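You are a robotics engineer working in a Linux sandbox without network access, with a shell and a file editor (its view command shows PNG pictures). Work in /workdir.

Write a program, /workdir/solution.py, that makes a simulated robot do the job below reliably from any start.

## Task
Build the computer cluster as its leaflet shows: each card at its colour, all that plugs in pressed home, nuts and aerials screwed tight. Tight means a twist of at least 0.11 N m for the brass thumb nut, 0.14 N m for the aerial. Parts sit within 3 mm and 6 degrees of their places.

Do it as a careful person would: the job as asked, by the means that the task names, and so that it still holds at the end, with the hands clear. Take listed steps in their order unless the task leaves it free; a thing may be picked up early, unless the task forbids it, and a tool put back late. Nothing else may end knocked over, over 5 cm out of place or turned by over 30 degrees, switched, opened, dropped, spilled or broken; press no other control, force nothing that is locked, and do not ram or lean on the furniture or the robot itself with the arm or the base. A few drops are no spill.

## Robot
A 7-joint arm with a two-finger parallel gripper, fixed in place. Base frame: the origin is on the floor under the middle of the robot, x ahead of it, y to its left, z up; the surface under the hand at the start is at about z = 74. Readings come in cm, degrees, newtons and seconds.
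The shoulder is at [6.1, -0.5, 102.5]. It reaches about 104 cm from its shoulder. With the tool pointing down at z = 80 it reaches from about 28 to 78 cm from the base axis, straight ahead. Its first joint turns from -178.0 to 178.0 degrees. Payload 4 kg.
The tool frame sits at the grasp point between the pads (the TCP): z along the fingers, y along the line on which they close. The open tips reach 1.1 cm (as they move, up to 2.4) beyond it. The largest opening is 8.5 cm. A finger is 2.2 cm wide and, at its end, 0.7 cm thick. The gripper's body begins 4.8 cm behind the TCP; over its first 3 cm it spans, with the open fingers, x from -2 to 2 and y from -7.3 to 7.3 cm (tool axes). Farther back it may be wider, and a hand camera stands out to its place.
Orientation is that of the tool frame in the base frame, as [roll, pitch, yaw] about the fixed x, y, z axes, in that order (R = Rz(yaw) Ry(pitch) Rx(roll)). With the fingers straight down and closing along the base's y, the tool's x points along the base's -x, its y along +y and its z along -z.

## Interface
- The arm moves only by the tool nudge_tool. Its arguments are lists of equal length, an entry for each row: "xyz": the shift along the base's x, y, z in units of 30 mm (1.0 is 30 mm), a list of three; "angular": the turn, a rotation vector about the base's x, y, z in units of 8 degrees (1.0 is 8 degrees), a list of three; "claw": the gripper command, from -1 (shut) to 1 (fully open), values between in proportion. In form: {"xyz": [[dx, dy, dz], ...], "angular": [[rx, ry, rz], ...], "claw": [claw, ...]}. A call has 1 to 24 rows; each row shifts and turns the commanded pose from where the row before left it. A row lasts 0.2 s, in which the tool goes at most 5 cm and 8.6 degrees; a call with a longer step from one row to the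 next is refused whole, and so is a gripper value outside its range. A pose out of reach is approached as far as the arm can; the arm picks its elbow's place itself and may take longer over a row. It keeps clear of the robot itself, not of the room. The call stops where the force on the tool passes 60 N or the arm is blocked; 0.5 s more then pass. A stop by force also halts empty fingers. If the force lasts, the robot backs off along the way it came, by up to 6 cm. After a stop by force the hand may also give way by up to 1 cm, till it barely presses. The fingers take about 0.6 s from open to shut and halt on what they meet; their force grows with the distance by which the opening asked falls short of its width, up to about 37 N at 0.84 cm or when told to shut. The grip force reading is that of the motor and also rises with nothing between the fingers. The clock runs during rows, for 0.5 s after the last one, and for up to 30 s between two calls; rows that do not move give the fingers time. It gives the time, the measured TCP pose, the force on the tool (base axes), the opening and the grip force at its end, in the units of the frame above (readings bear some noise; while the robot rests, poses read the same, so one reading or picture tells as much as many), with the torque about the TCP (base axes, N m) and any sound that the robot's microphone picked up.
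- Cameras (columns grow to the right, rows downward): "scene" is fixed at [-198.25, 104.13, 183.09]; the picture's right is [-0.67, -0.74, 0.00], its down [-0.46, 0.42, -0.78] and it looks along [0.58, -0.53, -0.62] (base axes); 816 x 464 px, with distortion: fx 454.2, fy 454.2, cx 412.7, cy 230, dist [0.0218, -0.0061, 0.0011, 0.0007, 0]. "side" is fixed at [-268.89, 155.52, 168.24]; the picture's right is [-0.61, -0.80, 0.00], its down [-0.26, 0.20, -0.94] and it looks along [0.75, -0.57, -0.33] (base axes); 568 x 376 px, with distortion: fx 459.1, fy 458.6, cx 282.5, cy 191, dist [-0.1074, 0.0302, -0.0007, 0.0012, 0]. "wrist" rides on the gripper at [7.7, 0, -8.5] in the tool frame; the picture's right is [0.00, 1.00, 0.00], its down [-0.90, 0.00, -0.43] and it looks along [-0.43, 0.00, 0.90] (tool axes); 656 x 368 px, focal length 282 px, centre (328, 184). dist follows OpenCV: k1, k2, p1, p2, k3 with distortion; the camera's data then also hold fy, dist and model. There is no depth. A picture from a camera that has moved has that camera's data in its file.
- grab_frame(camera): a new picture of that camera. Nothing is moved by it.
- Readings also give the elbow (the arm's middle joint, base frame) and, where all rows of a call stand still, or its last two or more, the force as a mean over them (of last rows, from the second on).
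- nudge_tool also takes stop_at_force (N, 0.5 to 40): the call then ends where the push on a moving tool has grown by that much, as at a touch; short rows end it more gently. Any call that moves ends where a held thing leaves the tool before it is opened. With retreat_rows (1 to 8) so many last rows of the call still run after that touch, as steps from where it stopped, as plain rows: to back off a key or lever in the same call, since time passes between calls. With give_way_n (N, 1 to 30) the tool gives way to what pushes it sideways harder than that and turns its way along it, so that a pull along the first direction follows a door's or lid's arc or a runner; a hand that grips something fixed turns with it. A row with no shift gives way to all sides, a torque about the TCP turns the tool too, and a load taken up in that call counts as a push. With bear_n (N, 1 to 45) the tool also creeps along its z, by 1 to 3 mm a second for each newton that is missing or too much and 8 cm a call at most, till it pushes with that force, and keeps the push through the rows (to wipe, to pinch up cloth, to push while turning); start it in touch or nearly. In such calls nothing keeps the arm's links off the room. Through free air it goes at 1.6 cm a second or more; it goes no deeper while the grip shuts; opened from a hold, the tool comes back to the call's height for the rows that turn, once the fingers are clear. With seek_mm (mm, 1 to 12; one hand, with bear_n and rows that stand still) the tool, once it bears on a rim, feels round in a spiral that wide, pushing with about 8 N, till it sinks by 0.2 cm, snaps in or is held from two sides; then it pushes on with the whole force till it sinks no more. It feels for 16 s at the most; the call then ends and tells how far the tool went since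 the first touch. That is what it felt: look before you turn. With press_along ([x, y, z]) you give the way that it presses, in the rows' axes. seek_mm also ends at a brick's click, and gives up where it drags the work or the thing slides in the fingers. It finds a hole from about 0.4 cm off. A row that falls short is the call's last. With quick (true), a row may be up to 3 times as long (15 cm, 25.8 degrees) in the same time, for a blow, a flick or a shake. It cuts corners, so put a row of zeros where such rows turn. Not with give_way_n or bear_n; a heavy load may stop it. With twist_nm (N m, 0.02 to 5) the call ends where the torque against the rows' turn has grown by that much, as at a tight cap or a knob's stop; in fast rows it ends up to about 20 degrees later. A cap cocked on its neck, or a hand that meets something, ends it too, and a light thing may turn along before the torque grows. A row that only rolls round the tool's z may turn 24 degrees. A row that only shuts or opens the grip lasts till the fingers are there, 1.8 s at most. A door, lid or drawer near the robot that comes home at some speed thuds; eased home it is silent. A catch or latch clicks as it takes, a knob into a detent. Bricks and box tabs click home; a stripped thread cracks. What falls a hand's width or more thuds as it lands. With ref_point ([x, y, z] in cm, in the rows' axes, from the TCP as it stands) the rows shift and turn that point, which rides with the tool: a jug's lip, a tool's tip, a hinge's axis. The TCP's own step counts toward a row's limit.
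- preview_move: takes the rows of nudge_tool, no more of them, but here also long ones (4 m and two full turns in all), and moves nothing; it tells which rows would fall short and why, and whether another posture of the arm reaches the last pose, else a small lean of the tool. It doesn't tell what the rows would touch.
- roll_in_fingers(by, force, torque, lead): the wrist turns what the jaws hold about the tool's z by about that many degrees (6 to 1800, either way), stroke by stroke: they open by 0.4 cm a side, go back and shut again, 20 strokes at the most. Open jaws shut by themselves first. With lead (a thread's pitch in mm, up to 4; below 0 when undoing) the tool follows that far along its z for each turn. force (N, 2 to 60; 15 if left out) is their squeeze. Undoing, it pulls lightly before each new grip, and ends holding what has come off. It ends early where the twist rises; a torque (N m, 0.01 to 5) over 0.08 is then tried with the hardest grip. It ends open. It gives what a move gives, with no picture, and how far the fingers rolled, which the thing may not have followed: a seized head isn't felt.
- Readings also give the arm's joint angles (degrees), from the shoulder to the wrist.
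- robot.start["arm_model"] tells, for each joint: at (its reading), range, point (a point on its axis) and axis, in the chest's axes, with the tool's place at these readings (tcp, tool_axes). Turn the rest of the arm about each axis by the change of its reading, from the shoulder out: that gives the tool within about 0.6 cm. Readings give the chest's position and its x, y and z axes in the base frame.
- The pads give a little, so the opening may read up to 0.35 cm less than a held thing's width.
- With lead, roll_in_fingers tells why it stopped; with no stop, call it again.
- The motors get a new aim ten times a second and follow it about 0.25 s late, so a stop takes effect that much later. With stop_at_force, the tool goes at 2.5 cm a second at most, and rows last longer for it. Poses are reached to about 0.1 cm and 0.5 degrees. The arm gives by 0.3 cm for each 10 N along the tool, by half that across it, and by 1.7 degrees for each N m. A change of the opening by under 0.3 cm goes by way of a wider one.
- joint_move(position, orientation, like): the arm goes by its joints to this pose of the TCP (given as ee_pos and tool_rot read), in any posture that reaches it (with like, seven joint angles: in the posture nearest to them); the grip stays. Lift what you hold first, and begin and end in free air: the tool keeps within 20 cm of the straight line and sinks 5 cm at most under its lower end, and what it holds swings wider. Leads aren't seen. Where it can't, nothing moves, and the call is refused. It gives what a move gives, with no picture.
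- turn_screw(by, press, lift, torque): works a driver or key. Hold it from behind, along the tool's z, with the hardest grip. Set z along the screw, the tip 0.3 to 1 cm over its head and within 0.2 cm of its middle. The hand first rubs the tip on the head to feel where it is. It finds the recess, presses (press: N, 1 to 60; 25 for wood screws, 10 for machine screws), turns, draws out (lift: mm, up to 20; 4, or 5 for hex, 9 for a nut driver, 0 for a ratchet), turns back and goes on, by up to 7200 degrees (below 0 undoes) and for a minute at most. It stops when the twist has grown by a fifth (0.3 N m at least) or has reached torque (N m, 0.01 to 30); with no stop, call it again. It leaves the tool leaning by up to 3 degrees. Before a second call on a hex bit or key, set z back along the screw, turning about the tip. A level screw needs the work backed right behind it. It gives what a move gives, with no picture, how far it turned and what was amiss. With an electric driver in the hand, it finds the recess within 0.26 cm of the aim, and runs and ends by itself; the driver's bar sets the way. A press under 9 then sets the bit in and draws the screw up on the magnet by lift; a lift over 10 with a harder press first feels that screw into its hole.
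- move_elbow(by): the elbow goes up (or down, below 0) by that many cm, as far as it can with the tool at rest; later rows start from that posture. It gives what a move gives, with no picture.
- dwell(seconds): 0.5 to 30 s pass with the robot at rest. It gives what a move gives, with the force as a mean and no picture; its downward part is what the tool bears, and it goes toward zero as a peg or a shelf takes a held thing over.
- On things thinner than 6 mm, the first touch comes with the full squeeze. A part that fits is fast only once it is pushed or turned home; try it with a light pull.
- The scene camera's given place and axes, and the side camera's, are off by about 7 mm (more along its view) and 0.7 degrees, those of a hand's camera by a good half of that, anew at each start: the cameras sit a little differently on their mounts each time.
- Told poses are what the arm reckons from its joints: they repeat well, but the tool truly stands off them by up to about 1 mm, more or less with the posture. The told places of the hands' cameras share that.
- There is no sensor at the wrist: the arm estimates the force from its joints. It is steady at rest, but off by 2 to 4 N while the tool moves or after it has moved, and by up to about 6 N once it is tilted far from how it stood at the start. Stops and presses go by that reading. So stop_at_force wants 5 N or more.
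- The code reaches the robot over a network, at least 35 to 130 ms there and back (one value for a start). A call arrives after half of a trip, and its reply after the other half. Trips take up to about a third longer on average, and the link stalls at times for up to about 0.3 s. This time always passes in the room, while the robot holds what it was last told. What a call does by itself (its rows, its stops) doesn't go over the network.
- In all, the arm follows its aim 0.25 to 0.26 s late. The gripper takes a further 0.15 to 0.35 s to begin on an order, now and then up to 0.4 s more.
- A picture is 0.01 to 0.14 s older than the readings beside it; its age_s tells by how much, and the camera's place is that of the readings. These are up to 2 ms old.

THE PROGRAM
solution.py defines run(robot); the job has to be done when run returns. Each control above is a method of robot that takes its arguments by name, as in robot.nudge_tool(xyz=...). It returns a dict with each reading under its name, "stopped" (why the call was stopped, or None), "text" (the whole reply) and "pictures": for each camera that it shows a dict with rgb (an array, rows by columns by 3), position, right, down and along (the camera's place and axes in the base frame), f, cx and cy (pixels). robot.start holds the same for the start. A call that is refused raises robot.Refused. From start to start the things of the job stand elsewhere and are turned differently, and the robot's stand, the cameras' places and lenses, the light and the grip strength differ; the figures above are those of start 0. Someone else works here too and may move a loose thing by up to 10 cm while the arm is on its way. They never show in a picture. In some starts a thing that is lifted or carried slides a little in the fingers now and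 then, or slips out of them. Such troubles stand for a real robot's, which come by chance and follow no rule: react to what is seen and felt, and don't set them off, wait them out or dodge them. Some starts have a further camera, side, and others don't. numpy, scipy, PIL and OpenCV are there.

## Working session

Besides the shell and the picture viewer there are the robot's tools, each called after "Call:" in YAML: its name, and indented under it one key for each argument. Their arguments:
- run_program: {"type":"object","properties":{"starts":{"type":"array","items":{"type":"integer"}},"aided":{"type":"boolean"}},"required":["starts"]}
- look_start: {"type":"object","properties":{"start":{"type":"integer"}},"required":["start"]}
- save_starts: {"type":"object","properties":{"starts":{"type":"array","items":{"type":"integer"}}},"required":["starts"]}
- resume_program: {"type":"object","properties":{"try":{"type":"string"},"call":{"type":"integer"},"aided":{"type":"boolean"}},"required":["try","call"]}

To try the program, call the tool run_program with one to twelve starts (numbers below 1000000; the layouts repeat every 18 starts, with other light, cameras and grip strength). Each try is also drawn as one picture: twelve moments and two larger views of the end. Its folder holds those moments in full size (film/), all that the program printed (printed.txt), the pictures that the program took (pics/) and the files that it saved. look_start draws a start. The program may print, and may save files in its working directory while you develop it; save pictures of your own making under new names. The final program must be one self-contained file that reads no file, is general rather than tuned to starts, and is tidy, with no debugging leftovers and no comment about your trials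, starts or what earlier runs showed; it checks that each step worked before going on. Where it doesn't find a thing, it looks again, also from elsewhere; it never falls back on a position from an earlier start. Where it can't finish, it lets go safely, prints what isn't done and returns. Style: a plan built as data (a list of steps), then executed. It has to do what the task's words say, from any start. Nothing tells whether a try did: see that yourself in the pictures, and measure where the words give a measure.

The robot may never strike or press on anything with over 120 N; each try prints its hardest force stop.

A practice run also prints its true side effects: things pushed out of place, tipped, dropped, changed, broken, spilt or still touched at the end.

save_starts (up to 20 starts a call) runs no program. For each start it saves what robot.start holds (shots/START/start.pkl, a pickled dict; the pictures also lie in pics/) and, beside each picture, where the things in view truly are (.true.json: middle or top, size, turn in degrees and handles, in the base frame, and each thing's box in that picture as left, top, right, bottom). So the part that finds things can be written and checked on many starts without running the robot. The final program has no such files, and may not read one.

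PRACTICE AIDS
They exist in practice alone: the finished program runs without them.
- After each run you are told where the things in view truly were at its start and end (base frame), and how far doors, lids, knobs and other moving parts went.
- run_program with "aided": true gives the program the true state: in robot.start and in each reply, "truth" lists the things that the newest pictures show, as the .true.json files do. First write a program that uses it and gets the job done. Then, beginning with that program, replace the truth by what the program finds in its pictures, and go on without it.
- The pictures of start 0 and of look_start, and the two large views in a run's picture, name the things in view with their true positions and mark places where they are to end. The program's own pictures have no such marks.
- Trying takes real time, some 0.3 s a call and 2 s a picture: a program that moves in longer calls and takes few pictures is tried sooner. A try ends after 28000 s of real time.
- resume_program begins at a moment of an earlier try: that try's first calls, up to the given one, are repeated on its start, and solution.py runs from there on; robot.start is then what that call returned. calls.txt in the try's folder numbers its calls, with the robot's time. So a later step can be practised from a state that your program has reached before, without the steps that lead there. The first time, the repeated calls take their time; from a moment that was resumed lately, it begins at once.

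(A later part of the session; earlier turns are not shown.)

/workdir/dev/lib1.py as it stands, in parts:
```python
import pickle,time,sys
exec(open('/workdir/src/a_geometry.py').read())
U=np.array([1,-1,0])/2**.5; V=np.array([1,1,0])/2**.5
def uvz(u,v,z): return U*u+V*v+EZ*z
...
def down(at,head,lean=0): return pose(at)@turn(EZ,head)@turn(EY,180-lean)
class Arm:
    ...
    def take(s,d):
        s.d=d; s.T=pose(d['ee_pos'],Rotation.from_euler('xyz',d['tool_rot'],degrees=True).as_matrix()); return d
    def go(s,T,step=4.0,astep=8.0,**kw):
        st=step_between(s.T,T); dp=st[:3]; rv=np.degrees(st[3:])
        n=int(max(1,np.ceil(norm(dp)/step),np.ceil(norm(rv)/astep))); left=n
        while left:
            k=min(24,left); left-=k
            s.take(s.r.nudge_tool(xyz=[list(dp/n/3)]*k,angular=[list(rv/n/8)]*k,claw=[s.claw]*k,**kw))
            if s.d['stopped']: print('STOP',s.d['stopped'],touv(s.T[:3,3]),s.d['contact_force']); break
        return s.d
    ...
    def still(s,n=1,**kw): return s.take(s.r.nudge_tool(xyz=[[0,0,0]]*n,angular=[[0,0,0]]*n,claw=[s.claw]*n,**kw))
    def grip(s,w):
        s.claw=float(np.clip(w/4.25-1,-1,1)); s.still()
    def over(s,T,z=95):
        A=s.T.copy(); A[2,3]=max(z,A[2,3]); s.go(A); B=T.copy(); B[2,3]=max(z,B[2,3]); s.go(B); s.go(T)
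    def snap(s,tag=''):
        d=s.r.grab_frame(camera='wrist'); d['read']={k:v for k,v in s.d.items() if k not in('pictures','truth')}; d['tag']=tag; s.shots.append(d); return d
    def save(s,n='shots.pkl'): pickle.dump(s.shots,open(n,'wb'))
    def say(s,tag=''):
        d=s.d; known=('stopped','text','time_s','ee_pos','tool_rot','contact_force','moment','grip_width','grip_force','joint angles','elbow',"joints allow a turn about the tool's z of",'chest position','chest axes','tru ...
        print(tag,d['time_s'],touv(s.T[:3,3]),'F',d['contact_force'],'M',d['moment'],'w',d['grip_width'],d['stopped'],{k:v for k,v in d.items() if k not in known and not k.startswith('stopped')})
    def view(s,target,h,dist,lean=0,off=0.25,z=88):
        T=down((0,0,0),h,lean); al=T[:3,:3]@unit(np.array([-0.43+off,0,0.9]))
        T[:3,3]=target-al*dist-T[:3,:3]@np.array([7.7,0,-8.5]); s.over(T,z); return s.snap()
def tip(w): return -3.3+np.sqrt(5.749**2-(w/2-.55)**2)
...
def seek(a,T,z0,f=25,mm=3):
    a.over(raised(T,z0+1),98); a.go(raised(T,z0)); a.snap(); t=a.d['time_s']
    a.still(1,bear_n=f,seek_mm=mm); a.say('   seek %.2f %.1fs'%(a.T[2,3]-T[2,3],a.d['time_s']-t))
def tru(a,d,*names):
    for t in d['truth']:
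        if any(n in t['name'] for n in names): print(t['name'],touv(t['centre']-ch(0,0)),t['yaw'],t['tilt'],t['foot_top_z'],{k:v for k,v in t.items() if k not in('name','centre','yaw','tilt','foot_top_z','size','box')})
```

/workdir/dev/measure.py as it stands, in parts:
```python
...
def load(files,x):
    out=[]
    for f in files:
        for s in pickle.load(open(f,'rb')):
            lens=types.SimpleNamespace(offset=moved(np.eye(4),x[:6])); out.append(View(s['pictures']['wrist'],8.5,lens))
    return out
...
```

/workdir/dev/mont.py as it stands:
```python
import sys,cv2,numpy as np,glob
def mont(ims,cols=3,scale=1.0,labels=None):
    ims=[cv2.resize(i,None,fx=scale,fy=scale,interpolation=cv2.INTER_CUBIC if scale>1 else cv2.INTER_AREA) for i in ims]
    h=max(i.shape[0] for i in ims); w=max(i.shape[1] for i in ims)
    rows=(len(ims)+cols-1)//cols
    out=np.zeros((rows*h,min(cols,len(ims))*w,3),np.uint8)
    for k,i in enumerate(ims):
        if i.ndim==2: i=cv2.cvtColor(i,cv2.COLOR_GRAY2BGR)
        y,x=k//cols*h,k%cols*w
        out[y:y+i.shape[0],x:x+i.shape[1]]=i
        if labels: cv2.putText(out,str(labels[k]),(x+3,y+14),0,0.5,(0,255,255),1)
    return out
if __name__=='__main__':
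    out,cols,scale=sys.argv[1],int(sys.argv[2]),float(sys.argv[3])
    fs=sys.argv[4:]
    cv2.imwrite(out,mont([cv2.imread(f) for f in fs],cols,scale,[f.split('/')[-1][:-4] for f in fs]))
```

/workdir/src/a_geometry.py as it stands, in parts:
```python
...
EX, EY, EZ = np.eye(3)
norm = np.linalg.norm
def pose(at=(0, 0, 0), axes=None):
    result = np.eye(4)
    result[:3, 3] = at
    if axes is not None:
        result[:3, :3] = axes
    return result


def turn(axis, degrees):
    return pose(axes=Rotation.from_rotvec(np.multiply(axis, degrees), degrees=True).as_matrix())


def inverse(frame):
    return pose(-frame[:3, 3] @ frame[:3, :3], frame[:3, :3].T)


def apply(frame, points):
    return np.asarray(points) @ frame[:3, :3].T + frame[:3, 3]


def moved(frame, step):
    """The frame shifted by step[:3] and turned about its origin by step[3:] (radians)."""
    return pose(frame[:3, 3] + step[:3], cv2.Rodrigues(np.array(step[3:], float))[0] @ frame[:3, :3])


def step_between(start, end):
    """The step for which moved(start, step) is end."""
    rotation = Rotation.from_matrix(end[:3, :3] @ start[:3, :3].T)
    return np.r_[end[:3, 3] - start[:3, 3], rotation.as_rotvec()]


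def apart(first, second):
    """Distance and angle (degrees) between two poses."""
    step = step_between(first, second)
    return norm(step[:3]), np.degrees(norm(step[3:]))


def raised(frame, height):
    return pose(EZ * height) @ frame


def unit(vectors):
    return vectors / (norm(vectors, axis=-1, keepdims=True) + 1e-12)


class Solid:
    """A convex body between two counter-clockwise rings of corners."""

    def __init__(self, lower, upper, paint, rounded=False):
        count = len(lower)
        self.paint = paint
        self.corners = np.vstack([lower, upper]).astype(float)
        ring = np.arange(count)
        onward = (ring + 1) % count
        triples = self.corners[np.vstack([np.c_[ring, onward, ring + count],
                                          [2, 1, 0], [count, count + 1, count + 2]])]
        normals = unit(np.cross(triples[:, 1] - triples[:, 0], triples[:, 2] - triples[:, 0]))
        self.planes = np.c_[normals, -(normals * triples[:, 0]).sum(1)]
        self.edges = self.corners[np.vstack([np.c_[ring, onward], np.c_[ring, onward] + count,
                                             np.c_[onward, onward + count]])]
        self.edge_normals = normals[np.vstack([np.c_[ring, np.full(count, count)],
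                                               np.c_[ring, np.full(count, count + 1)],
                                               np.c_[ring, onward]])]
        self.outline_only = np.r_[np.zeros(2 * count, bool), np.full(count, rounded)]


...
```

Call:
resume_program:
  try: "008_start11"
  call: 396
  aided: true

```text
start 11: the program ran to its end; ended at 1010 s after 146 calls; force stops 0; side effects: none; picture: runs/009_start11/film.png
truly, at the start (base frame, cm): cluster chassis middle [34.6, 40.3, 79.6], turned -45.0 degrees; dust filter middle [61.4, 25.6, 77.9], turned -45.0 degrees; cluster fan middle [41.2, 54.2, 77.0], turned -87.0 degrees; locking bar middle [6.0, 61.8, 74.4], turned 115.0 degrees; red computer card middle [21.9, 62.2, 78.6], turned -45.0 degrees; boot stick middle [3.1, 53.5, 76.2], turned -45.0 degrees; yellow computer card middle [16.8, 67.3, 78.6], turned -45.0 degrees; boot stick middle [5.5, 51.1, 76.2], turned -45.0 degrees; green computer card middle [24.5, 59.7, 78.6], turned -45.0 degrees; boot stick middle [7.9, 48.6, 76.2], turned -45.0 degrees; blue computer card middle [19.4, 64.8, 78.6], turned -45.0 degrees; boot stick middle [10.3, 46.2, 76.2], turned -45.0 degrees; storage drive middle [55.7, 31.3, 78.3], turned -45.0 degrees; storage drive middle [58.5, 28.4, 78.3], turned -45.0 degrees; power module middle [49.0, 46.4, 75.7], turned -67.0 degrees; radio module middle [34.7, 8.7, 75.3], turned -111.0 degrees
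truly, at the end (base frame, cm): cluster chassis middle [34.5, 39.9, 79.6], turned -45.0 degrees; dust filter middle [25.0, 49.4, 78.6], turned -45.0 degrees; cluster fan middle [27.2, 47.1, 78.1], turned -45.0 degrees; locking bar middle [33.4, 38.9, 84.0], turned 136.0 degrees; red computer card middle [31.1, 43.2, 79.4], turned -45.0 degrees; boot stick middle [31.2, 43.8, 84.8], turned -52.0 degrees; yellow computer card middle [33.4, 41.0, 79.4], turned -45.0 degrees; boot stick middle [33.4, 41.5, 84.8], turned -53.0 degrees; green computer card middle [35.6, 38.8, 79.4], turned -45.0 degrees; boot stick middle [36.6, 39.8, 84.6], turned -45.0 degrees; blue computer card middle [37.9, 36.5, 79.4], turned -45.0 degrees; boot stick middle [38.8, 37.6, 84.6], turned -45.0 degrees; storage drive middle [44.0, 30.4, 79.0], turned -45.0 degrees; storage drive middle [41.8, 32.6, 79.0], turned -45.0 degrees; power module middle [25.9, 38.7, 76.9], turned -45.0 degrees; radio module middle [33.3, 31.3, 76.5], turned -45.0 degrees
 -0.04] w 0.81 None {}
   hover err [-0.08  0.08]
    1.09:-0 0.94:-0 0.86:0 0.86:-0 0.74:0 0.66:3 0.65:5 0.65:7 0.64:7 0.63:8 0.62:10 0.61:11 0.60:13 0.60:14 0.60:15 0.59:17 0.59:18 0.59:20 0.59:21 0.59:23 0.58:24 0.58:26
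   end 955.5 [-5.67 54.25 87.93] F [-4.9, -4.7, 26.3] M [-0.16, -0.07, 0.05] w 0.81 None {}
boot stick [-5.06  0.27 10.8 ] -52.0 64 [83.3, 86.2] {}
boot stick [-1.74  1.76 11.2 ] -45.0 1 [83.5, 86.9] {}
boot stick [-24.86 -12.74   2.2 ] -45.0 0 [74.5, 77.9] {}
boot stick [-21.47 -12.74   2.2 ] -45.0 0 [74.5, 77.9] {}
boot stick [-5.06  0.27 10.8 ] -52.0 64 [83.3, 86.2] {}
boot stick [-1.81  0.27 10.8 ] -53.0 61 [83.2, 86.3] {}
boot stick [-24.86 -12.74   2.2 ] -45.0 0 [74.5, 77.9] {}
boot stick [-21.47 -12.74   2.2 ] -45.0 0 [74.5, 77.9] {}
picked stick 969.5 [-28.9   39.87  83.  ] F [0.0, 0.0, -1.3] M [0.0, 0.06, 0.16] w 0.81 None {}
   seek -0.06 5.8s 981.1 [-2.32 53.9  87.29] F [0.7, 0.6, 1.6] M [-0.07, -0.05, -0.02] w 0.81 stopped in row 1: it sank and bears again, or is held from two sides; the commanded pose is now the measured one {'mean force': [-0.69, 0.4, 7.95], 'the tool went since the first touch': [-0.16, -0.19, -0.64], 'heard': 'snap'}
boot stick [-5.06  0.27 10.8 ] -52.0 64 [83.3, 86.2] {}
boot stick [-1.81  0.27 10.8 ] -53.0 62 [83.2, 86.3] {}
boot stick [ 1.66  1.33 10.6 ] -45.0 0 [82.9, 86.3] {}
boot stick [-21.47 -12.74   2.2 ] -45.0 0 [74.5, 77.9] {}
boot stick [-4.99  0.34 10.8 ] -52.0 64 [83.3, 86.2] {}
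boot stick [-1.81  0.27 10.8 ] -53.0 62 [83.2, 86.3] {}
boot stick [ 1.59  1.4  10.6 ] -45.0 0 [82.9, 86.3] {}
boot stick [-21.47 -12.74   2.2 ] -45.0 0 [74.5, 77.9] {}
picked stick 994.3 [-25.48  39.84  83.  ] F [0.2, 0.6, -1.3] M [-0.21, 0.1, 0.08] w 0.81 None {}
   seek -0.02 6.8s 1006.8 [ 0.81 53.98 87.33] F [-0.8, -0.1, 0.0] M [0.0, -0.12, -0.01] w 0.81 stopped in row 1: it sank and bears again, or is held from two sides; the commanded pose is now the measured one {'mean force': [-1.72, -2.8, 7.64], 'the tool went since the first touch': [-0.1, -0.07, -0.59], 'heard': 'snap'}
boot stick [-4.99  0.34 10.8 ] -52.0 64 [83.3, 86.2] {}
boot stick [-1.81  0.27 10.8 ] -53.0 63 [83.2, 86.3] {}
boot stick [ 1.66  1.33 10.6 ] -45.0 0 [82.9, 86.3] {}
boot stick [ 4.77  1.33 10.6 ] -45.0 1 [82.9, 86.3] {}
boot stick [-4.99  0.34 10.8 ] -52.0 64 [83.3, 86.2] {}
boot stick [-1.81  0.27 10.8 ] -53.0 63 [83.2, 86.3] {}
boot stick [ 1.66  1.33 10.6 ] -45.0 0 [82.9, 86.3] {}
boot stick [ 4.77  1.33 10.6 ] -45.0 1 [82.9, 86.3] {}
```

```bash
cd /workdir && head -20 runs/009_start11/printed.txt | cut -c1-400; rm -f v/a.png; python - <<'E'
import pickle,sys,cv2,numpy as np
sys.path.insert(0,'dev')
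from mont import mont
S=pickle.load(open('runs/009_start11/shots.pkl','rb'))
print(len(S))
idx=(0,len(S)-17,len(S)-15,len(S)-14,len(S)-2,len(S)-1)
cv2.imwrite('v/a.png',mont([S[i]['pictures']['wrist']['rgb'][::-1,::-1,::-1][40:,110:-110] for i in idx],3,1,idx))
E
```

```text
picked nut 687.2 [-14.04  36.85  80.76] F [-1.2, 0.5, -1.2] M [-0.05, -0.14, 0.16] w 2.16 None {}
   seek 0.53 7.1s 699.5 [-11.62  50.99  87.65] F [-1.9, -1.3, 1.5] M [-0.3, 0.02, 0.01] w 2.13 stopped in row 1: it sank and bears again, or is held from two sides; the commanded pose is now the measured one {'mean force': [-0.48, -0.69, 7.74], 'the tool went since the first touch': [-0.12, -0.17, -0.02]}
roll 0.39 762.8 [-11.62  51.05  87.51] F [0.7, -0.7, -0.1] M [0.06, 0.1, 0.11] w 3.21 None {'mean force': [0.13, -0.5, 0.38], 'fingers rolled': 910.0, 'strokes': 6}
[97.9, 45.3, 58.7, 93.3, -41.5, 65.1, -175.4] [-179.8, 0.7, -146.6]
roll 0.28 833.1 [-11.66  51.16  87.4 ] F [0.1, 0.7, 0.0] M [-0.1, 0.02, 0.12] w 3.21 None {'mean force': [-0.17, 0.25, 0.3], 'fingers rolled': 890.0, 'strokes': 6}
[90.9, 39.8, 43.4, 93.2, -29.7, 58.3, -175.5] [-179.1, 1.2, -136.8]
roll 0.28 881.0 [-11.62  51.12  87.4 ] F [0.5, 0.4, -0.5] M [-0.11, 0.06, 0.05] w 3.21 the twist at the wrist rose to the torque asked for {'mean force': [0.31, 0.59, -0.35], 'fingers rolled': 374.0, 'strokes': 5}
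[64.8, 34.5, 1.5, 92.1, -0.4, 52.6, -49.8] [-179.8, -0.9, 13.6]
cluster chassis [ 0.1  -0.08  5.6 ] -45.0 0 [74.0, 85.2] {}
picked stick 895.7 [-35.64  39.87  82.96] F [-0.3, -0.2, -0.5] M [-0.05, 0.02, 0.04] w 0.81 None {}
   hover err [-0.04  0.01]
    1.09:2 0.94:1 0.86:2 0.72:0 0.63:0 0.62:0 0.59:3 0.58:5 0.61:7 0.60:9 0.60:10 0.59:11 0.59:12 0.55:13 0.55:15 0.54:18 0.54:18 0.54:21 0.55:20 0.55:21 0.54:24 0.54:25
   end 918.4 [-8.86 54.24 87.89] F [-3.4, -3.0, 25.4] M [-0.26, -0.15, 0.08] w 0.81 None {}
boot stick [-4.99  1.76 11.2 ] -45.0 0 [83.5, 86.9] {}
boot stick [-28.32 -12.67   2.2 ] -45.0 0 [74.5, 77.9] {}
boot stick [-24.86 -12.74   2.2 ] -45.0 0 [74.5, 77.9] {}
boot stick [-21.47 -12.74   2.2 ] -45.0 0 [74.5, 77.9] {}
boot stick [-4.99  0.2  10.8 ] -52.0 62 [83.2, 86.3] {}
boot stick [-28.32 -12.67   2.2 ] -45.0 0 [74.5, 77.9] {}
boot stick [-24.86 -12.74   2.2 ] -45.0 0 [74.5, 77.9] {}
22
```

View /workdir/v/a.png

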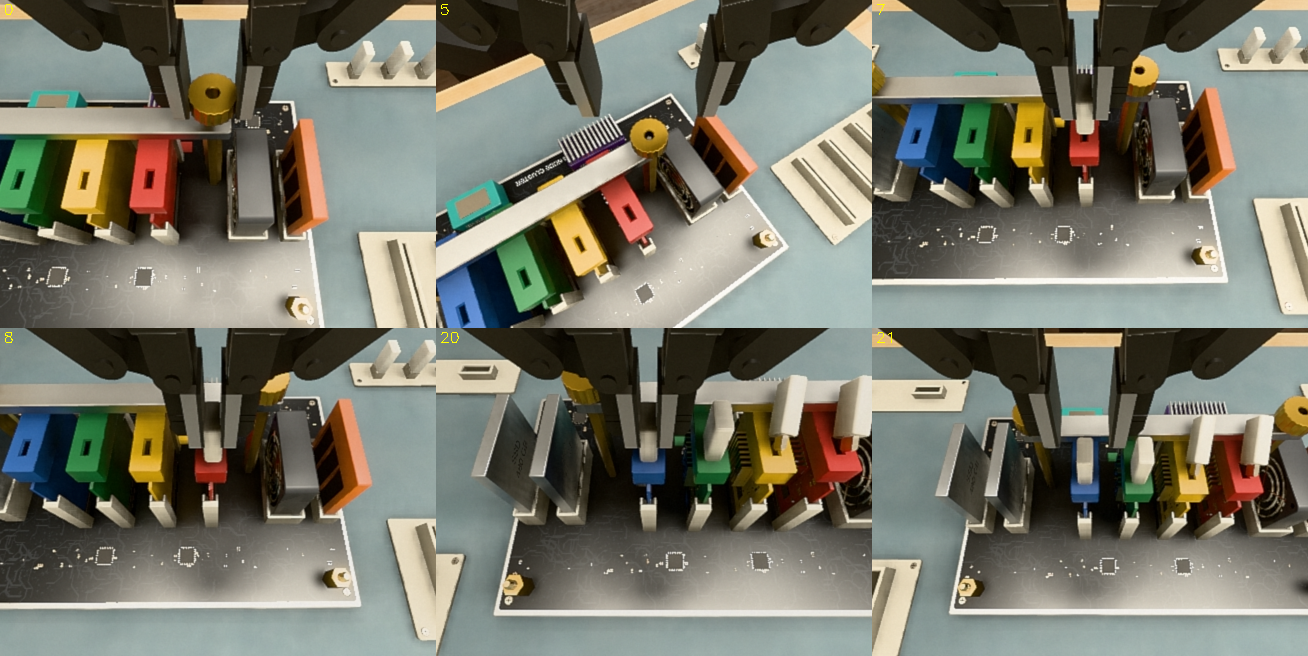

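```bash
cd /workdir && tail -1 runs/009_start11/calls.txt; cat > solution.py <<'E'
exec(open('/workdir/dev/lib1.py').read())
def ch(x,y,z=0): return uvz(-3.88+x,52.62+y,74+z)
def run(robot):
    a=Arm(robot); a.claw=-0.5
    for k,(u,x,zt) in enumerate(((25,-13.25,3.5),(29,13.25,5.5))):
        a.go(raised(a.T,8)); a.view(ch(x,7.4,3),-135,16,z=95)
        a.over(down(uvz(u,50.86,88),-135),98); a.snap()
        at=uvz(u,50.86,74.4+zt+tip(1)); a.grip(3); a.go(down(at,-135),2); a.snap(); a.grip(0); a.go(down(at+EZ*4,-135),1); a.say('picked'); tru(a,a.snap(),'aer')
        T=down(ch(x,7.4,3.05+zt+tip(1)),-135); seek(a,T,2.0,8); tru(a,a.snap(),'aer','chas')
        for k in range(4):
            a.take(robot.roll_in_fingers(by=1800,torque=0.19,lead=0.8)); a.say('roll %.2f'%(a.T[2,3]-T[2,3])); print(a.d['joint angles'],a.d['tool_rot']); tru(a,a.snap(),'aer','chas')
            if a.d['stopped'] and 'twist' in a.d['stopped']: break
        print(a.d['text'])
        a.claw=-0.3; a.still(); a.go(raised(a.T,8)); tru(a,a.snap(),'aer','chas')
    a.save()
E
```

```text
542 1009.9 s grab_frame
```

Call:
resume_program:
  try: "009_start11"
  call: 542
  aided: true

```text
start 11: the program ran to its end; ended at 1194 s after 62 calls; force stops 0; side effects: none; picture: runs/010_start11/film.png
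truly, at the start (base frame, cm): cluster chassis middle [34.6, 40.3, 79.6], turned -45.0 degrees; dust filter middle [61.4, 25.6, 77.9], turned -45.0 degrees; cluster fan middle [41.2, 54.2, 77.0], turned -87.0 degrees; locking bar middle [6.0, 61.8, 74.4], turned 115.0 degrees; red computer card middle [21.9, 62.2, 78.6], turned -45.0 degrees; boot stick middle [3.1, 53.5, 76.2], turned -45.0 degrees; yellow computer card middle [16.8, 67.3, 78.6], turned -45.0 degrees; boot stick middle [5.5, 51.1, 76.2], turned -45.0 degrees; green computer card middle [24.5, 59.7, 78.6], turned -45.0 degrees; boot stick middle [7.9, 48.6, 76.2], turned -45.0 degrees; blue computer card middle [19.4, 64.8, 78.6], turned -45.0 degrees; boot stick middle [10.3, 46.2, 76.2], turned -45.0 degrees; storage drive middle [55.7, 31.3, 78.3], turned -45.0 degrees; storage drive middle [58.5, 28.4, 78.3], turned -45.0 degrees; power module middle [49.0, 46.4, 75.7], turned -67.0 degrees; radio module middle [34.7, 8.7, 75.3], turned -111.0 degrees
truly, at the end (base frame, cm): cluster chassis middle [34.4, 39.9, 79.6], turned -45.0 degrees; dust filter middle [25.0, 49.3, 78.6], turned -45.0 degrees; cluster fan middle [27.2, 47.1, 78.1], turned -45.0 degrees; locking bar middle [33.4, 38.9, 84.0], turned 135.0 degrees; red computer card middle [31.1, 43.2, 79.4], turned -45.0 degrees; boot stick middle [31.3, 43.7, 84.7], turned -50.0 degrees; yellow computer card middle [33.4, 40.9, 79.4], turned -45.0 degrees; boot stick middle [34.4, 42.0, 84.6], turned -45.0 degrees; green computer card middle [35.7, 38.7, 79.4], turned -45.0 degrees; boot stick middle [36.6, 39.7, 84.6], turned -45.0 degrees; blue computer card middle [37.9, 36.4, 79.4], turned -45.0 degrees; boot stick middle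 [38.9, 37.5, 84.6], turned -45.0 degrees; storage drive middle [43.9, 30.4, 79.0], turned -45.0 degrees; storage drive middle [41.8, 32.5, 79.0], turned -45.0 degrees; power module middle [25.9, 38.7, 76.9], turned -46.0 degrees; radio module middle [33.2, 31.3, 76.5], turned -45.0 degrees
.0, 85.2] {}
roll 0.77 1069.5 [-17.09  60.13  83.77] F [-0.2, -1.3, -0.4] M [0.16, -0.04, 0.1] w 0.0 the jaws are shut, and hold nothing {'mean force': [-0.34, -1.19, -0.16], 'fingers rolled': 0.0, 'strokes': 0}
[59.9, 50.2, -11.7, 68.9, 9.8, 61.2, -7.6] [-179.6, -0.5, 64.5]
cluster chassis [ 0.06 -0.01  5.6 ] -45.0 0 [74.0, 85.2] {}
time_s: 1069.5
ee_pos: [30.43, 54.6, 83.77]
tool_rot: [-179.6, -0.5, 64.5]
contact_force: [-0.2, -1.3, -0.4]
mean force: [-0.34, -1.19, -0.16]
moment: [0.16, -0.04, 0.1]
grip_width: 0.0
grip_force: 32.0
joint angles: [59.9, 50.2, -11.7, 68.9, 9.8, 61.2, -7.6]
elbow: [22.71, 27.61, 129.5]
chest position: [0.02, 0.01, 102.49]
chest axes: [[1.0, 0.0, 0.0], [0.0, 1.0, 0.0], [0.0, 0.0, 1.0]]
fingers rolled: 0.0
strokes: 0
stopped: the jaws are shut, and hold nothing
cluster chassis [ 0.06 -0.01  5.6 ] -45.0 0 [74.0, 85.2] {}
picked 1088.8 [28.95 50.8  86.41] F [-1.1, 1.1, -2.1] M [-0.15, -0.18, 0.1] w 1.05 None {}
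   seek 0.18 7.9s 1103.3 [ 9.45 59.74 85.18] F [0.0, 0.7, 0.5] M [0.05, -0.03, 0.18] w 1.05 stopped in row 1: it sank and bears again, or is held from two sides; the commanded pose is now the measured one {'mean force': [-1.53, -1.25, 6.44], 'the tool went since the first touch': [-0.09, -0.17, 0.0]}
cluster chassis [-0.01 -0.08  5.6 ] -45.0 0 [74.0, 85.2] {}
roll 0.03 1165.1 [ 9.44 59.91 85.03] F [-0.1, 1.0, -1.5] M [-0.27, -0.01, 0.16] w 1.67 None {'mean force': [0.06, 0.92, -1.24], 'fingers rolled': 920.0, 'strokes': 6}
[62.2, 48.4, 41.6, 80.2, -32.9, 62.9, -171.1] [-179.3, 1.0, -155.3]
cluster chassis [-0.01 -0.08  5.6 ] -45.0 0 [74.0, 85.2] {}
roll 0.03 1191.4 [ 9.45 59.87 85.03] F [-1.3, 1.0, -0.9] M [-0.18, -0.12, 0.03] w 1.57 the twist at the wrist rose to the torque asked for {'mean force': [-0.74, 1.13, -0.61], 'fingers rolled': 144.0, 'strokes': 3}
[54.9, 45.2, 27.0, 80.0, -21.0, 58.9, -121.3] [-178.7, 0.0, -97.0]
cluster chassis [-0.01 -0.08  5.6 ] -45.0 0 [74.0, 85.2] {}
time_s: 1191.4
ee_pos: [49.02, 35.65, 85.03]
tool_rot: [-178.7, 0.0, -97.0]
contact_force: [-1.3, 1.0, -0.9]
mean force: [-0.74, 1.13, -0.61]
moment: [-0.18, -0.12, 0.03]
grip_width: 1.57
grip_force: 0.0
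joint angles: [54.9, 45.2, 27.0, 80.0, -21.0, 58.9, -121.3]
elbow: [23.81, 24.21, 131.9]
chest position: [0.02, 0.01, 102.49]
chest axes: [[1.0, 0.0, 0.0], [0.0, 1.0, 0.0], [0.0, 0.0, 1.0]]
fingers rolled: 144.0
strokes: 3
stopped: the twist at the wrist rose to the torque asked for
cluster chassis [-0.01 -0.08  5.6 ] -45.0 0 [74.0, 85.2] {}
```

```bash
cd /workdir && head -12 runs/010_start11/printed.txt | cut -c1-400; rm -f v/a.png; python - <<'E'
import pickle,sys,cv2,numpy as np
sys.path.insert(0,'dev')
from mont import mont
S=pickle.load(open('runs/010_start11/shots.pkl','rb'))
print(len(S))
idx=(0,3,4,5,6,len(S)-1)
cv2.imwrite('v/a.png',mont([S[i]['pictures']['wrist']['rgb'][::-1,::-1,::-1][20:,110:-110] for i in idx],3,1,idx))
E
```

```text
picked 1028.0 [24.91 50.37 83.22] F [0.8, -0.8, -1.8] M [0.02, 0.12, 0.03] w 1.08 None {}
   seek 1.08 6.2s 1042.2 [-17.27  60.33  84.08] F [-1.6, 0.4, 1.6] M [0.14, -0.29, 0.19] w 1.08 stopped in row 1: it sank and bears again, or is held from two sides; the commanded pose is now the measured one {'mean force': [-0.13, -0.3, 6.63], 'the tool went since the first touch': [0.08, 0.3, -0.77]}
cluster chassis [ 0.06 -0.01  5.6 ] -45.0 0 [74.0, 85.2] {}
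roll 0.77 1063.1 [-17.1   60.13  83.77] F [-0.5, 0.0, -0.7] M [0.02, -0.12, 0.06] w 0.0 the grip shut on nothing {'mean force': [-0.65, -0.35, -0.37], 'fingers rolled': 160.0, 'strokes': 2}
[59.9, 50.2, -11.7, 68.9, 9.8, 61.2, -7.6] [-179.6, -0.5, 64.5]
cluster chassis [ 0.06 -0.01  5.6 ] -45.0 0 [74.0, 85.2] {}
roll 0.77 1065.2 [-17.1   60.13  83.77] F [-0.8, 0.2, -0.8] M [0.0, -0.17, 0.08] w 0.0 the jaws are shut, and hold nothing {'mean force': [-0.64, 0.29, -0.75], 'fingers rolled': 0.0, 'strokes': 0}
[59.9, 50.2, -11.7, 68.9, 9.8, 61.2, -7.6] [-179.6, -0.5, 64.5]
cluster chassis [ 0.06 -0.01  5.6 ] -45.0 0 [74.0, 85.2] {}
roll 0.77 1067.4 [-17.1   60.13  83.77] F [-0.8, -0.7, -0.3] M [0.06, -0.19, 0.05] w 0.0 the jaws are shut, and hold nothing {'mean force': [-0.84, -0.66, -0.6], 'fingers rolled': 0.0, 'strokes': 0}
[59.9, 50.2, -11.7, 68.9, 9.8, 61.2, -7.6] [-179.6, -0.5, 64.5]
cluster chassis [ 0.06 -0.01  5.6 ] -45.0 0 [74.0, 85.2] {}
20
```

View /workdir/v/a.png

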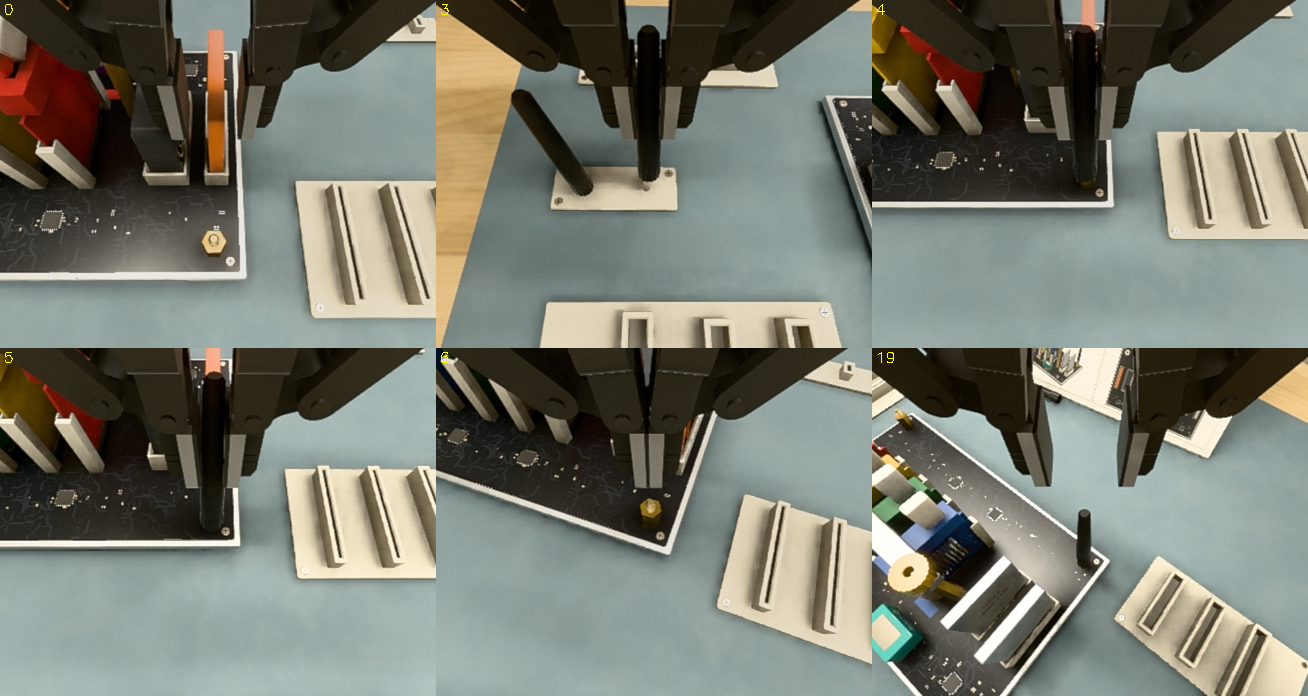

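```bash
cd /workdir
cat > src/e_arm.py <<'E'

# ---------------------------------------------------------------- moving the arm

class Setback(Exception):
    """Something did not work as planned; the step can be tried again."""


def hand_pose(at, bearing, swing=(0, 0, 0)):
    """Fingers down with the camera on the side of the bearing, then swung by a rotation vector."""
    return moved(turn(EZ, bearing) @ turn(EX, 180), np.r_[at, swing])


class Arm:
    """The robot's arm and gripper, with their latest readings."""

    def __init__(self, robot):
        self.robot = robot
        self.claw = 1.0
        self.note(robot.start)
        model = robot.start["arm_model"]
        joints = np.array([model["point"][k] for k in (1, 3, 5)] + [model["tcp"]])
        self.shoulder = robot.start["chest position"] + joints[0] @ robot.start["chest axes"]
        self.upper_arm, self.forearm, self.hand_length = norm(np.diff(joints, axis=0), axis=1)

    def note(self, reply):
        self.tool = pose(reply["ee_pos"],
                         Rotation.from_euler("xyz", reply["tool_rot"], degrees=True).as_matrix())
        self.opening = reply["grip_width"]
        self.reply = reply
        return reply

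    def to_wrist(self, tool):
        return tool[:3, 3] - self.hand_length * tool[:3, 2] - self.shoulder

    def attitude(self, tool):
        """The wrist's roll, and the bearing and swing with which hand_pose gives the tool."""
        swing = unit(np.cross(tool[:3, 2], EZ)) * np.arccos(np.clip(-tool[2, 2], -1, 1))
        outward = bearing_of(self.to_wrist(tool))
        roll = (bearing_of(cv2.Rodrigues(-swing)[0] @ tool[:3, 0]) - outward + 180) % 360 - 180
        return roll, outward + roll, swing

    def reaches(self, tool):
        """Whether the pose lies well within the joints' ranges with the elbow up."""
        span = norm(self.to_wrist(tool))
        if not 27 < span < self.upper_arm + self.forearm - 1.5:
            return False
        along = unit(self.to_wrist(tool))
        ahead = (self.forearm ** 2 - self.upper_arm ** 2 + span ** 2) / (2 * span * self.forearm)
        forearm = along * ahead - unit(EZ - along * along[2]) * np.sqrt(1 - ahead ** 2)
        return forearm @ tool[:3, 2] > np.cos(np.radians(108)) and abs(self.attitude(tool)[0]) < 160

    def line(self, start, end, stride):
        """Poses after start up to end, turning the way round that the wrist allows."""
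        first, last = (np.r_[tool[:3, 3], np.hstack(self.attitude(tool)[1:])] for tool in (start, end))
        change = last - first
        angle = abs(change[3]) + np.degrees(norm(change[4:]))
        count = int(max(norm(change[:3]) / stride, angle / 8.3)) + 1
        return [hand_pose(p[:3], p[3], p[4:]) for p in np.linspace(first, last, count + 1)[1:]]

    def nudge(self, steps, **options):
        steps = np.array(steps, float)
        return self.note(self.robot.nudge_tool(
            xyz=(steps[:, :3] / 3).tolist(), angular=(np.degrees(steps[:, 3:]) / 8).tolist(),
            claw=[self.claw] * len(steps), **options))

    def glide(self, *targets, stride=4.0, **options):
        """Goes through the targets in straight lines."""
        path = [self.tool]
        for target in targets:
            path += self.line(path[-1], target, stride)
        steps = [step_between(*pair) for pair in itertools.pairwise(path)]
        for first in range(0, len(steps), 24):
            if self.nudge(steps[first:first + 24], **options)["stopped"]:
                raise Setback(self.reply["stopped"])

    def settle(self, target, within=0.12):
        """Goes to a nearby pose and corrects what is left over."""
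        for _ in range(3):
            distance, angle = apart(self.tool, target)
            if distance > within or angle > 0.8:
                self.glide(target, stride=1.5)
        if apart(self.tool, target)[0] > 0.5:
            raise Setback("the hand fell short of its pose")

    def set_opening(self, width):
        self.claw = float(np.clip(width / 4.25 - 1, -1, 1))
        self.nudge(np.zeros((1, 6)))
E
python - <<'E'
import re
p='/workdir/src/a_geometry.py'
s=open(p).read()
s=s.replace('''class Solid:''','''def bearing_of(vector):
    return np.degrees(np.arctan2(vector[1], vector[0]))


class Solid:''',1)
open(p,'w').write(s)
E
cat > solution.py <<'E'
import pickle
for f in ('a_geometry','e_arm'): exec(open('/workdir/src/%s.py'%f).read())
U=np.array([1,-1,0])/2**.5; V=np.array([1,1,0])/2**.5
CAM=np.array([7.7,0,-8.5])
def tip(w): return -3.3+np.sqrt(5.749**2-(w/2-.55)**2)
def viewpose(target,bearing,dist,lean=0,ahead=12):
    T=hand_pose((0,0,0),bearing)@turn(EY,-lean)
    ray=T[:3,:3]@np.array([-np.sin(np.radians(ahead)),0,np.cos(np.radians(ahead))])
    T[:3,3]=target-ray*dist-T[:3,:3]@CAM; return T
def run(robot):
    a=Arm(robot); shots=[]; last={}
    def watch(d,tag):
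        cnt={}
        for t in d.get('truth',[]):
            n=t['name']
            if n in('boot stick','storage drive','aerial') or 'nut' in n or 'card' in n: continue
            c=np.array(t['centre'])
            if n in last and norm(c-last[n][0])>0.5 and tag!='carry': print('MOVED',n,tag,a.reply['time_s'],last[n],c,t['yaw'],'tcp',np.round(a.tool[:3,3],1))
            last[n]=(c,t['yaw'])
    watch(robot.start,'start')
    def snap(tag):
        d=robot.grab_frame(camera='wrist'); d['read']={k:v for k,v in a.reply.items() if k not in('pictures','truth')}; d['tag']=tag; shots.append(d); watch(d,tag); return d
    def go(T,tag):
        if not a.reaches(T): print('unreachable',tag); return
        try: a.glide(T)
        except Setback as e: print(tag,e)
        if apart(a.tool,T)[0]>0.4: print('short',tag,apart(a.tool,T),a.reply['joint angles'])
        snap(tag)
    def at(az,r): return np.array([6+r*np.cos(np.radians(az)),r*np.sin(np.radians(az)),74])
    for az in(20,50,80): go(viewpose(at(az,42),az+150,46,0,20),'survey')
    for az in(75,50,25): go(viewpose(at(az,62),az+80,34,-10,20),'survey')
    tr={t['name']:t for s in [robot.start]+shots for t in s['truth']}
    c=np.array(tr['cluster chassis']['centre']); c[2]=76; out=bearing_of(c-a.shoulder)
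    for roll,lean in((145,10),(90,-20),(0,-10),(-90,25),(-145,-15)): go(viewpose(c,out+roll,28,lean,15),'cal')
    pickle.dump(shots,open('shots.pkl','wb'))
    tr={t['name']:t for s in [robot.start]+shots for t in s['truth']}
    def find(d,n,near): 
        L=[t for t in d['truth'] if t['name']==n]
        return min(L,key=lambda t:norm(t['centre']-near)) if L else None
    for n,w,o,depth in(('boot stick',.8,2.4,1.4),('green computer card',1.6,2.5,1.3),('storage drive',.8,2.4,2.5),('locking bar',1.5,3,.7)):
        if n not in tr: continue
        t=tr[n]; p=np.array(t['centre']); p[2]=t['foot_top_z'][1]-depth+tip(w)
        if 'card' in n: p+=U*.15
        b=t['yaw']+(0 if 'bar' in n else 90); b=(b-bearing_of(p)+90)%180-90+bearing_of(p)
        T=hand_pose(p,b); H=T.copy(); H[2,3]=97
        if not a.reaches(H): continue
        try:
            a.glide(H); a.set_opening(o); a.glide(raised(T,4)); d=snap('pre'); t2=find(d,n,p)
            if t2 is None or norm(np.subtract(t2['centre'],t['centre']))>.3: a.glide(H); continue
            a.settle(T); a.set_opening(0); log=[]
            def note(tag,pic=False):
                d=snap('carry') if pic else a.reply; q=find(d,n,a.tool[:3,3])
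                log.append('%s w%.2f'%(tag,a.opening)+(' %s t%d'%(np.round(apply(inverse(a.tool),q['centre']),1),q['tilt']) if q else ''))
            note('grip',True)
            try:
                a.glide(raised(T,3),stride=1); note('lift'); a.glide(H); note('up'); a.glide(hand_pose(np.r_[c[:2],97],45)); note('over',True); a.glide(H); note('back'); a.glide(raised(T,2.5)); note('down')
                a.glide(T,stop_at_force=10)
            except Setback as e: note('STOP '+str(e)[:90],True)
            print(n,'|'.join(log))
            a.set_opening(o); U0=a.tool.copy(); U0[2,3]=97; a.glide(U0)
        except Setback as e: print('setback',n,e)
    pickle.dump(shots,open('shots.pkl','wb'))
E
```

```text
(no output)
```

Call:
run_program:
  starts: [0,1,2]
  aided: true

```text
start 0: the program ran to its end; ended at 119 s after 86 calls; force stops 0; side effects: none; picture: runs/011_start0/film.png
truly, at the start (base frame, cm): cluster chassis middle [41.4, 45.3, 79.6], turned -58.0 degrees; dust filter middle [64.9, 29.1, 77.9], turned -45.0 degrees; cluster fan middle [32.8, 30.0, 77.0], turned -121.0 degrees; locking bar middle [11.9, 61.1, 74.4], turned 155.0 degrees; red computer card middle [25.5, 65.7, 78.6], turned -45.0 degrees; boot stick middle [6.6, 57.0, 76.2], turned -45.0 degrees; yellow computer card middle [20.4, 70.8, 78.6], turned -45.0 degrees; boot stick middle [9.1, 54.6, 76.2], turned -45.0 degrees; green computer card middle [28.0, 63.2, 78.6], turned -45.0 degrees; boot stick middle [11.5, 52.2, 76.2], turned -45.0 degrees; blue computer card middle [22.9, 68.3, 78.6], turned -45.0 degrees; boot stick middle [13.9, 49.8, 76.2], turned -45.0 degrees; storage drive middle [59.3, 34.8, 78.3], turned -45.0 degrees; storage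 drive middle [62.1, 32.0, 78.3], turned -45.0 degrees; power module middle [57.5, 9.7, 75.7], turned 84.0 degrees; radio module middle [72.1, 22.3, 75.3], turned 122.0 degrees
truly, at the end (base frame, cm): cluster chassis middle [41.4, 45.3, 79.6], turned -58.0 degrees; dust filter middle [64.9, 29.1, 77.9], turned -45.0 degrees; cluster fan middle [32.8, 30.0, 77.0], turned -121.0 degrees; locking bar middle [11.8, 61.1, 74.4], turned 155.0 degrees; red computer card middle [25.5, 65.7, 78.6], turned -45.0 degrees; boot stick middle [6.6, 57.0, 76.2], turned -45.0 degrees; yellow computer card middle [20.4, 70.8, 78.6], turned -45.0 degrees; boot stick middle [9.1, 54.6, 76.2], turned -45.0 degrees; green computer card middle [28.1, 63.2, 78.6], turned -45.0 degrees; boot stick middle [11.5, 52.2, 76.2], turned -45.0 degrees; blue computer card middle [22.9, 68.3, 78.6], turned -45.0 degrees; boot stick middle [13.9, 49.8, 76.2], turned -45.0 degrees; storage drive middle [59.3, 34.8, 78.3], turned -45.0 degrees; storage drive middle [62.1, 31.9, 78.3], turned -45.0 degrees; power module middle [57.5, 9.7, 75.7], turned 84.0 degrees; radio module middle [72.1, 22.3, 75.3], turned 122.0 degrees
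unreachable cal
boot stick grip w0.80 [-0.   0.   2.7] t0|lift w0.80 [-0.1  0.   2.7] t0|up w0.80 [-0.   0.   2.7] t0|over w0.80 [-0.1  0.   2.8] t0|back w0.80 [-0.1  0.   2.8] t0|down w0.80 [-0.1  0.   2.8] t0
green computer card grip w1.64 [ 0.1 -0.2  5.4] t3|lift w1.64 [ 0.1 -0.1  5.5] t3|up w1.64 [ 0.1 -0.2  5.5] t4|over w1.64 [ 0.  -0.1  5.4] t3|back w1.64 [ 0.1 -0.1  5.4] t3|down w1.64 [ 0.1 -0.1  5.5] t3
storage drive grip w0.80 [-0.1  0.   3.8] t0|lift w0.80 [0.  0.  3.8] t0|up w0.80 [0.  0.  3.8] t1|over w0.80 [0.  0.1 3.8] t0|back w0.80 [-0.   0.   3.8] t1|down w0.80 [-0.   0.1  3.9] t1
locking bar grip w1.48 [0.  0.  2.2] t0|lift w1.48 [0.1 0.  2.2] t1|up w1.48 [ 0.1 -0.   2.3] t0|over w1.48 [0.1 0.1 2.2] t0|back w1.48 [ 0.1 -0.   2.2] t0|down w1.48 [0.1 0.  2.3] t0

start 1: the program ran to its end; ended at 86 s after 68 calls; force stops 0; side effects: none; picture: runs/011_start1/film.png
truly, at the start (base frame, cm): cluster chassis middle [52.3, 36.8, 79.6], turned -45.0 degrees; dust filter middle [79.1, 22.1, 77.9], turned -45.0 degrees; cluster fan middle [63.6, 18.3, 77.0], turned -59.0 degrees; locking bar middle [37.7, 28.1, 74.4], turned -29.0 degrees; red computer card middle [39.6, 58.7, 78.6], turned -45.0 degrees; yellow computer card middle [34.5, 63.8, 78.6], turned -45.0 degrees; green computer card middle [42.2, 56.1, 78.6], turned -45.0 degrees; blue computer card middle [37.1, 61.2, 78.6], turned -45.0 degrees; storage drive middle [73.4, 27.7, 78.3], turned -45.0 degrees; storage drive middle [76.2, 24.9, 78.3], turned -45.0 degrees; power module middle [44.2, 20.5, 75.7], turned 176.0 degrees; radio module middle [73.1, 5.7, 75.3], turned -7.0 degrees; brass thumb nut middle [31.6, 54.7, 74.6], turned -129.0 degrees; aerial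 middle [71.4, 14.8, 78.9], turned -45.0 degrees; brass thumb nut middle [54.3, 7.1, 74.6], turned 16.0 degrees; aerial middle [74.2, 12.0, 78.9], turned -45.0 degrees
truly, at the end (base frame, cm): cluster chassis middle [52.3, 36.8, 79.6], turned -45.0 degrees; dust filter middle [79.1, 22.1, 77.9], turned -45.0 degrees; cluster fan middle [63.6, 18.3, 77.0], turned -59.0 degrees; locking bar middle [37.8, 28.1, 74.4], turned -29.0 degrees; red computer card middle [39.6, 58.7, 78.6], turned -45.0 degrees; yellow computer card middle [34.5, 63.8, 78.6], turned -45.0 degrees; green computer card middle [42.2, 56.2, 78.6], turned -45.0 degrees; blue computer card middle [37.1, 61.2, 78.6], turned -45.0 degrees; storage drive middle [73.4, 27.7, 78.3], turned -45.0 degrees; storage drive middle [76.2, 24.9, 78.3], turned -45.0 degrees; power module middle [44.2, 20.5, 75.7], turned 176.0 degrees; radio module middle [73.1, 5.7, 75.3], turned -7.0 degrees; brass thumb nut middle [31.6, 54.7, 74.6], turned -129.0 degrees
unreachable cal
boot stick grip w0.81 [-0.  -0.   2.8] t0|lift w0.81 [-0.1 -0.   2.8] t0|up w0.81 [-0.   0.1  2.7] t1|over w0.81 [0.  0.1 2.7] t1|back w0.81 [-0.   0.   2.7] t0|down w0.81 [-0.1 -0.   2.8] t0
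green computer card grip w1.65 [ 0.  -0.1  5.4] t3|lift w1.65 [ 0.  -0.1  5.4] t3|up w1.65 [-0.  -0.1  5.4] t3|over w1.65 [ 0.  -0.1  5.4] t3|back w1.65 [ 0.  -0.1  5.4] t3|down w1.65 [-0.  -0.1  5.4] t3
locking bar grip w1.48 [ 0.1 -0.   2.2] t0|lift w1.48 [0.  0.  2.2] t1|up w1.48 [ 0.1 -0.   2.1] t0|over w1.48 [0.1 0.  2.2] t0|back w1.48 [ 0.1 -0.   2.3] t0|down w1.48 [0.1 0.  2.2] t1

start 2: the program ran to its end; ended at 72 s after 53 calls; force stops 0; side effects: none; picture: runs/011_start2/film.png
truly, at the start (base frame, cm): cluster chassis middle [48.8, 40.3, 79.6], turned -45.0 degrees; dust filter middle [75.5, 25.6, 77.9], turned -45.0 degrees; cluster fan middle [72.1, 41.0, 77.0], turned -68.0 degrees; locking bar middle [34.9, 35.8, 74.4], turned 134.0 degrees; red computer card middle [36.1, 62.2, 78.6], turned -45.0 degrees; yellow computer card middle [31.0, 67.3, 78.6], turned -45.0 degrees; boot stick middle [19.7, 51.1, 76.2], turned -45.0 degrees; green computer card middle [38.6, 59.7, 78.6], turned -45.0 degrees; boot stick middle [22.1, 48.6, 76.2], turned -45.0 degrees; blue computer card middle [33.5, 64.8, 78.6], turned -45.0 degrees; boot stick middle [24.5, 46.2, 76.2], turned -45.0 degrees; storage drive middle [69.9, 31.3, 78.3], turned -45.0 degrees; storage drive middle [72.7, 28.4, 78.3], turned -45.0 degrees; power module middle [52.7, 11.8, 75.3], turned -58.0 degrees; radio module middle [82.4, 24.0, 75.3], turned -177.0 degrees; brass thumb nut middle [26.0, 36.5, 74.6], turned 175.0 degrees
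truly, at the end (base frame, cm): cluster chassis middle [48.8, 40.3, 79.6], turned -45.0 degrees; dust filter middle [75.5, 25.6, 77.9], turned -45.0 degrees; cluster fan middle [72.1, 41.0, 77.0], turned -68.0 degrees; locking bar middle [35.0, 35.7, 74.4], turned 134.0 degrees; red computer card middle [36.1, 62.2, 78.6], turned -45.0 degrees; yellow computer card middle [31.0, 67.3, 78.6], turned -45.0 degrees; green computer card middle [38.6, 59.7, 78.6], turned -45.0 degrees; blue computer card middle [33.5, 64.8, 78.6], turned -45.0 degrees; storage drive middle [69.9, 31.3, 78.3], turned -45.0 degrees; storage drive middle [72.7, 28.4, 78.3], turned -45.0 degrees; power module middle [52.7, 11.8, 75.3], turned -58.0 degrees; brass thumb nut middle [26.0, 36.5, 74.6], turned 175.0 degrees; aerial middle [67.9, 18.4, 78.9], turned -45.0 degrees; brass thumb nut middle [30.9, 31.8, 74.6], turned -46.0 degrees; aerial middle [70.7, 15.6, 78.9], turned -45.0 degrees
unreachable cal
boot stick grip w0.81 [-0.1  0.   2.8] t0|lift w0.81 [-0.1 -0.1  2.8] t1|up w0.81 [-0.1 -0.   2.8] t1|over w0.81 [-0.1  0.   2.7] t0|back w0.81 [-0.1  0.   2.7] t0|down w0.81 [-0.1 -0.   2.7] t0
locking bar grip w1.48 [-0.1  0.1  2.2] t0|lift w1.48 [-0.1  0.   2.1] t0|up w1.48 [-0.1  0.1  2.1] t0|over w1.48 [-0.1  0.   2.1] t0|back w1.48 [-0.   0.   2.2] t0|down w1.48 [-0.1 -0.   2.1] t0
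```

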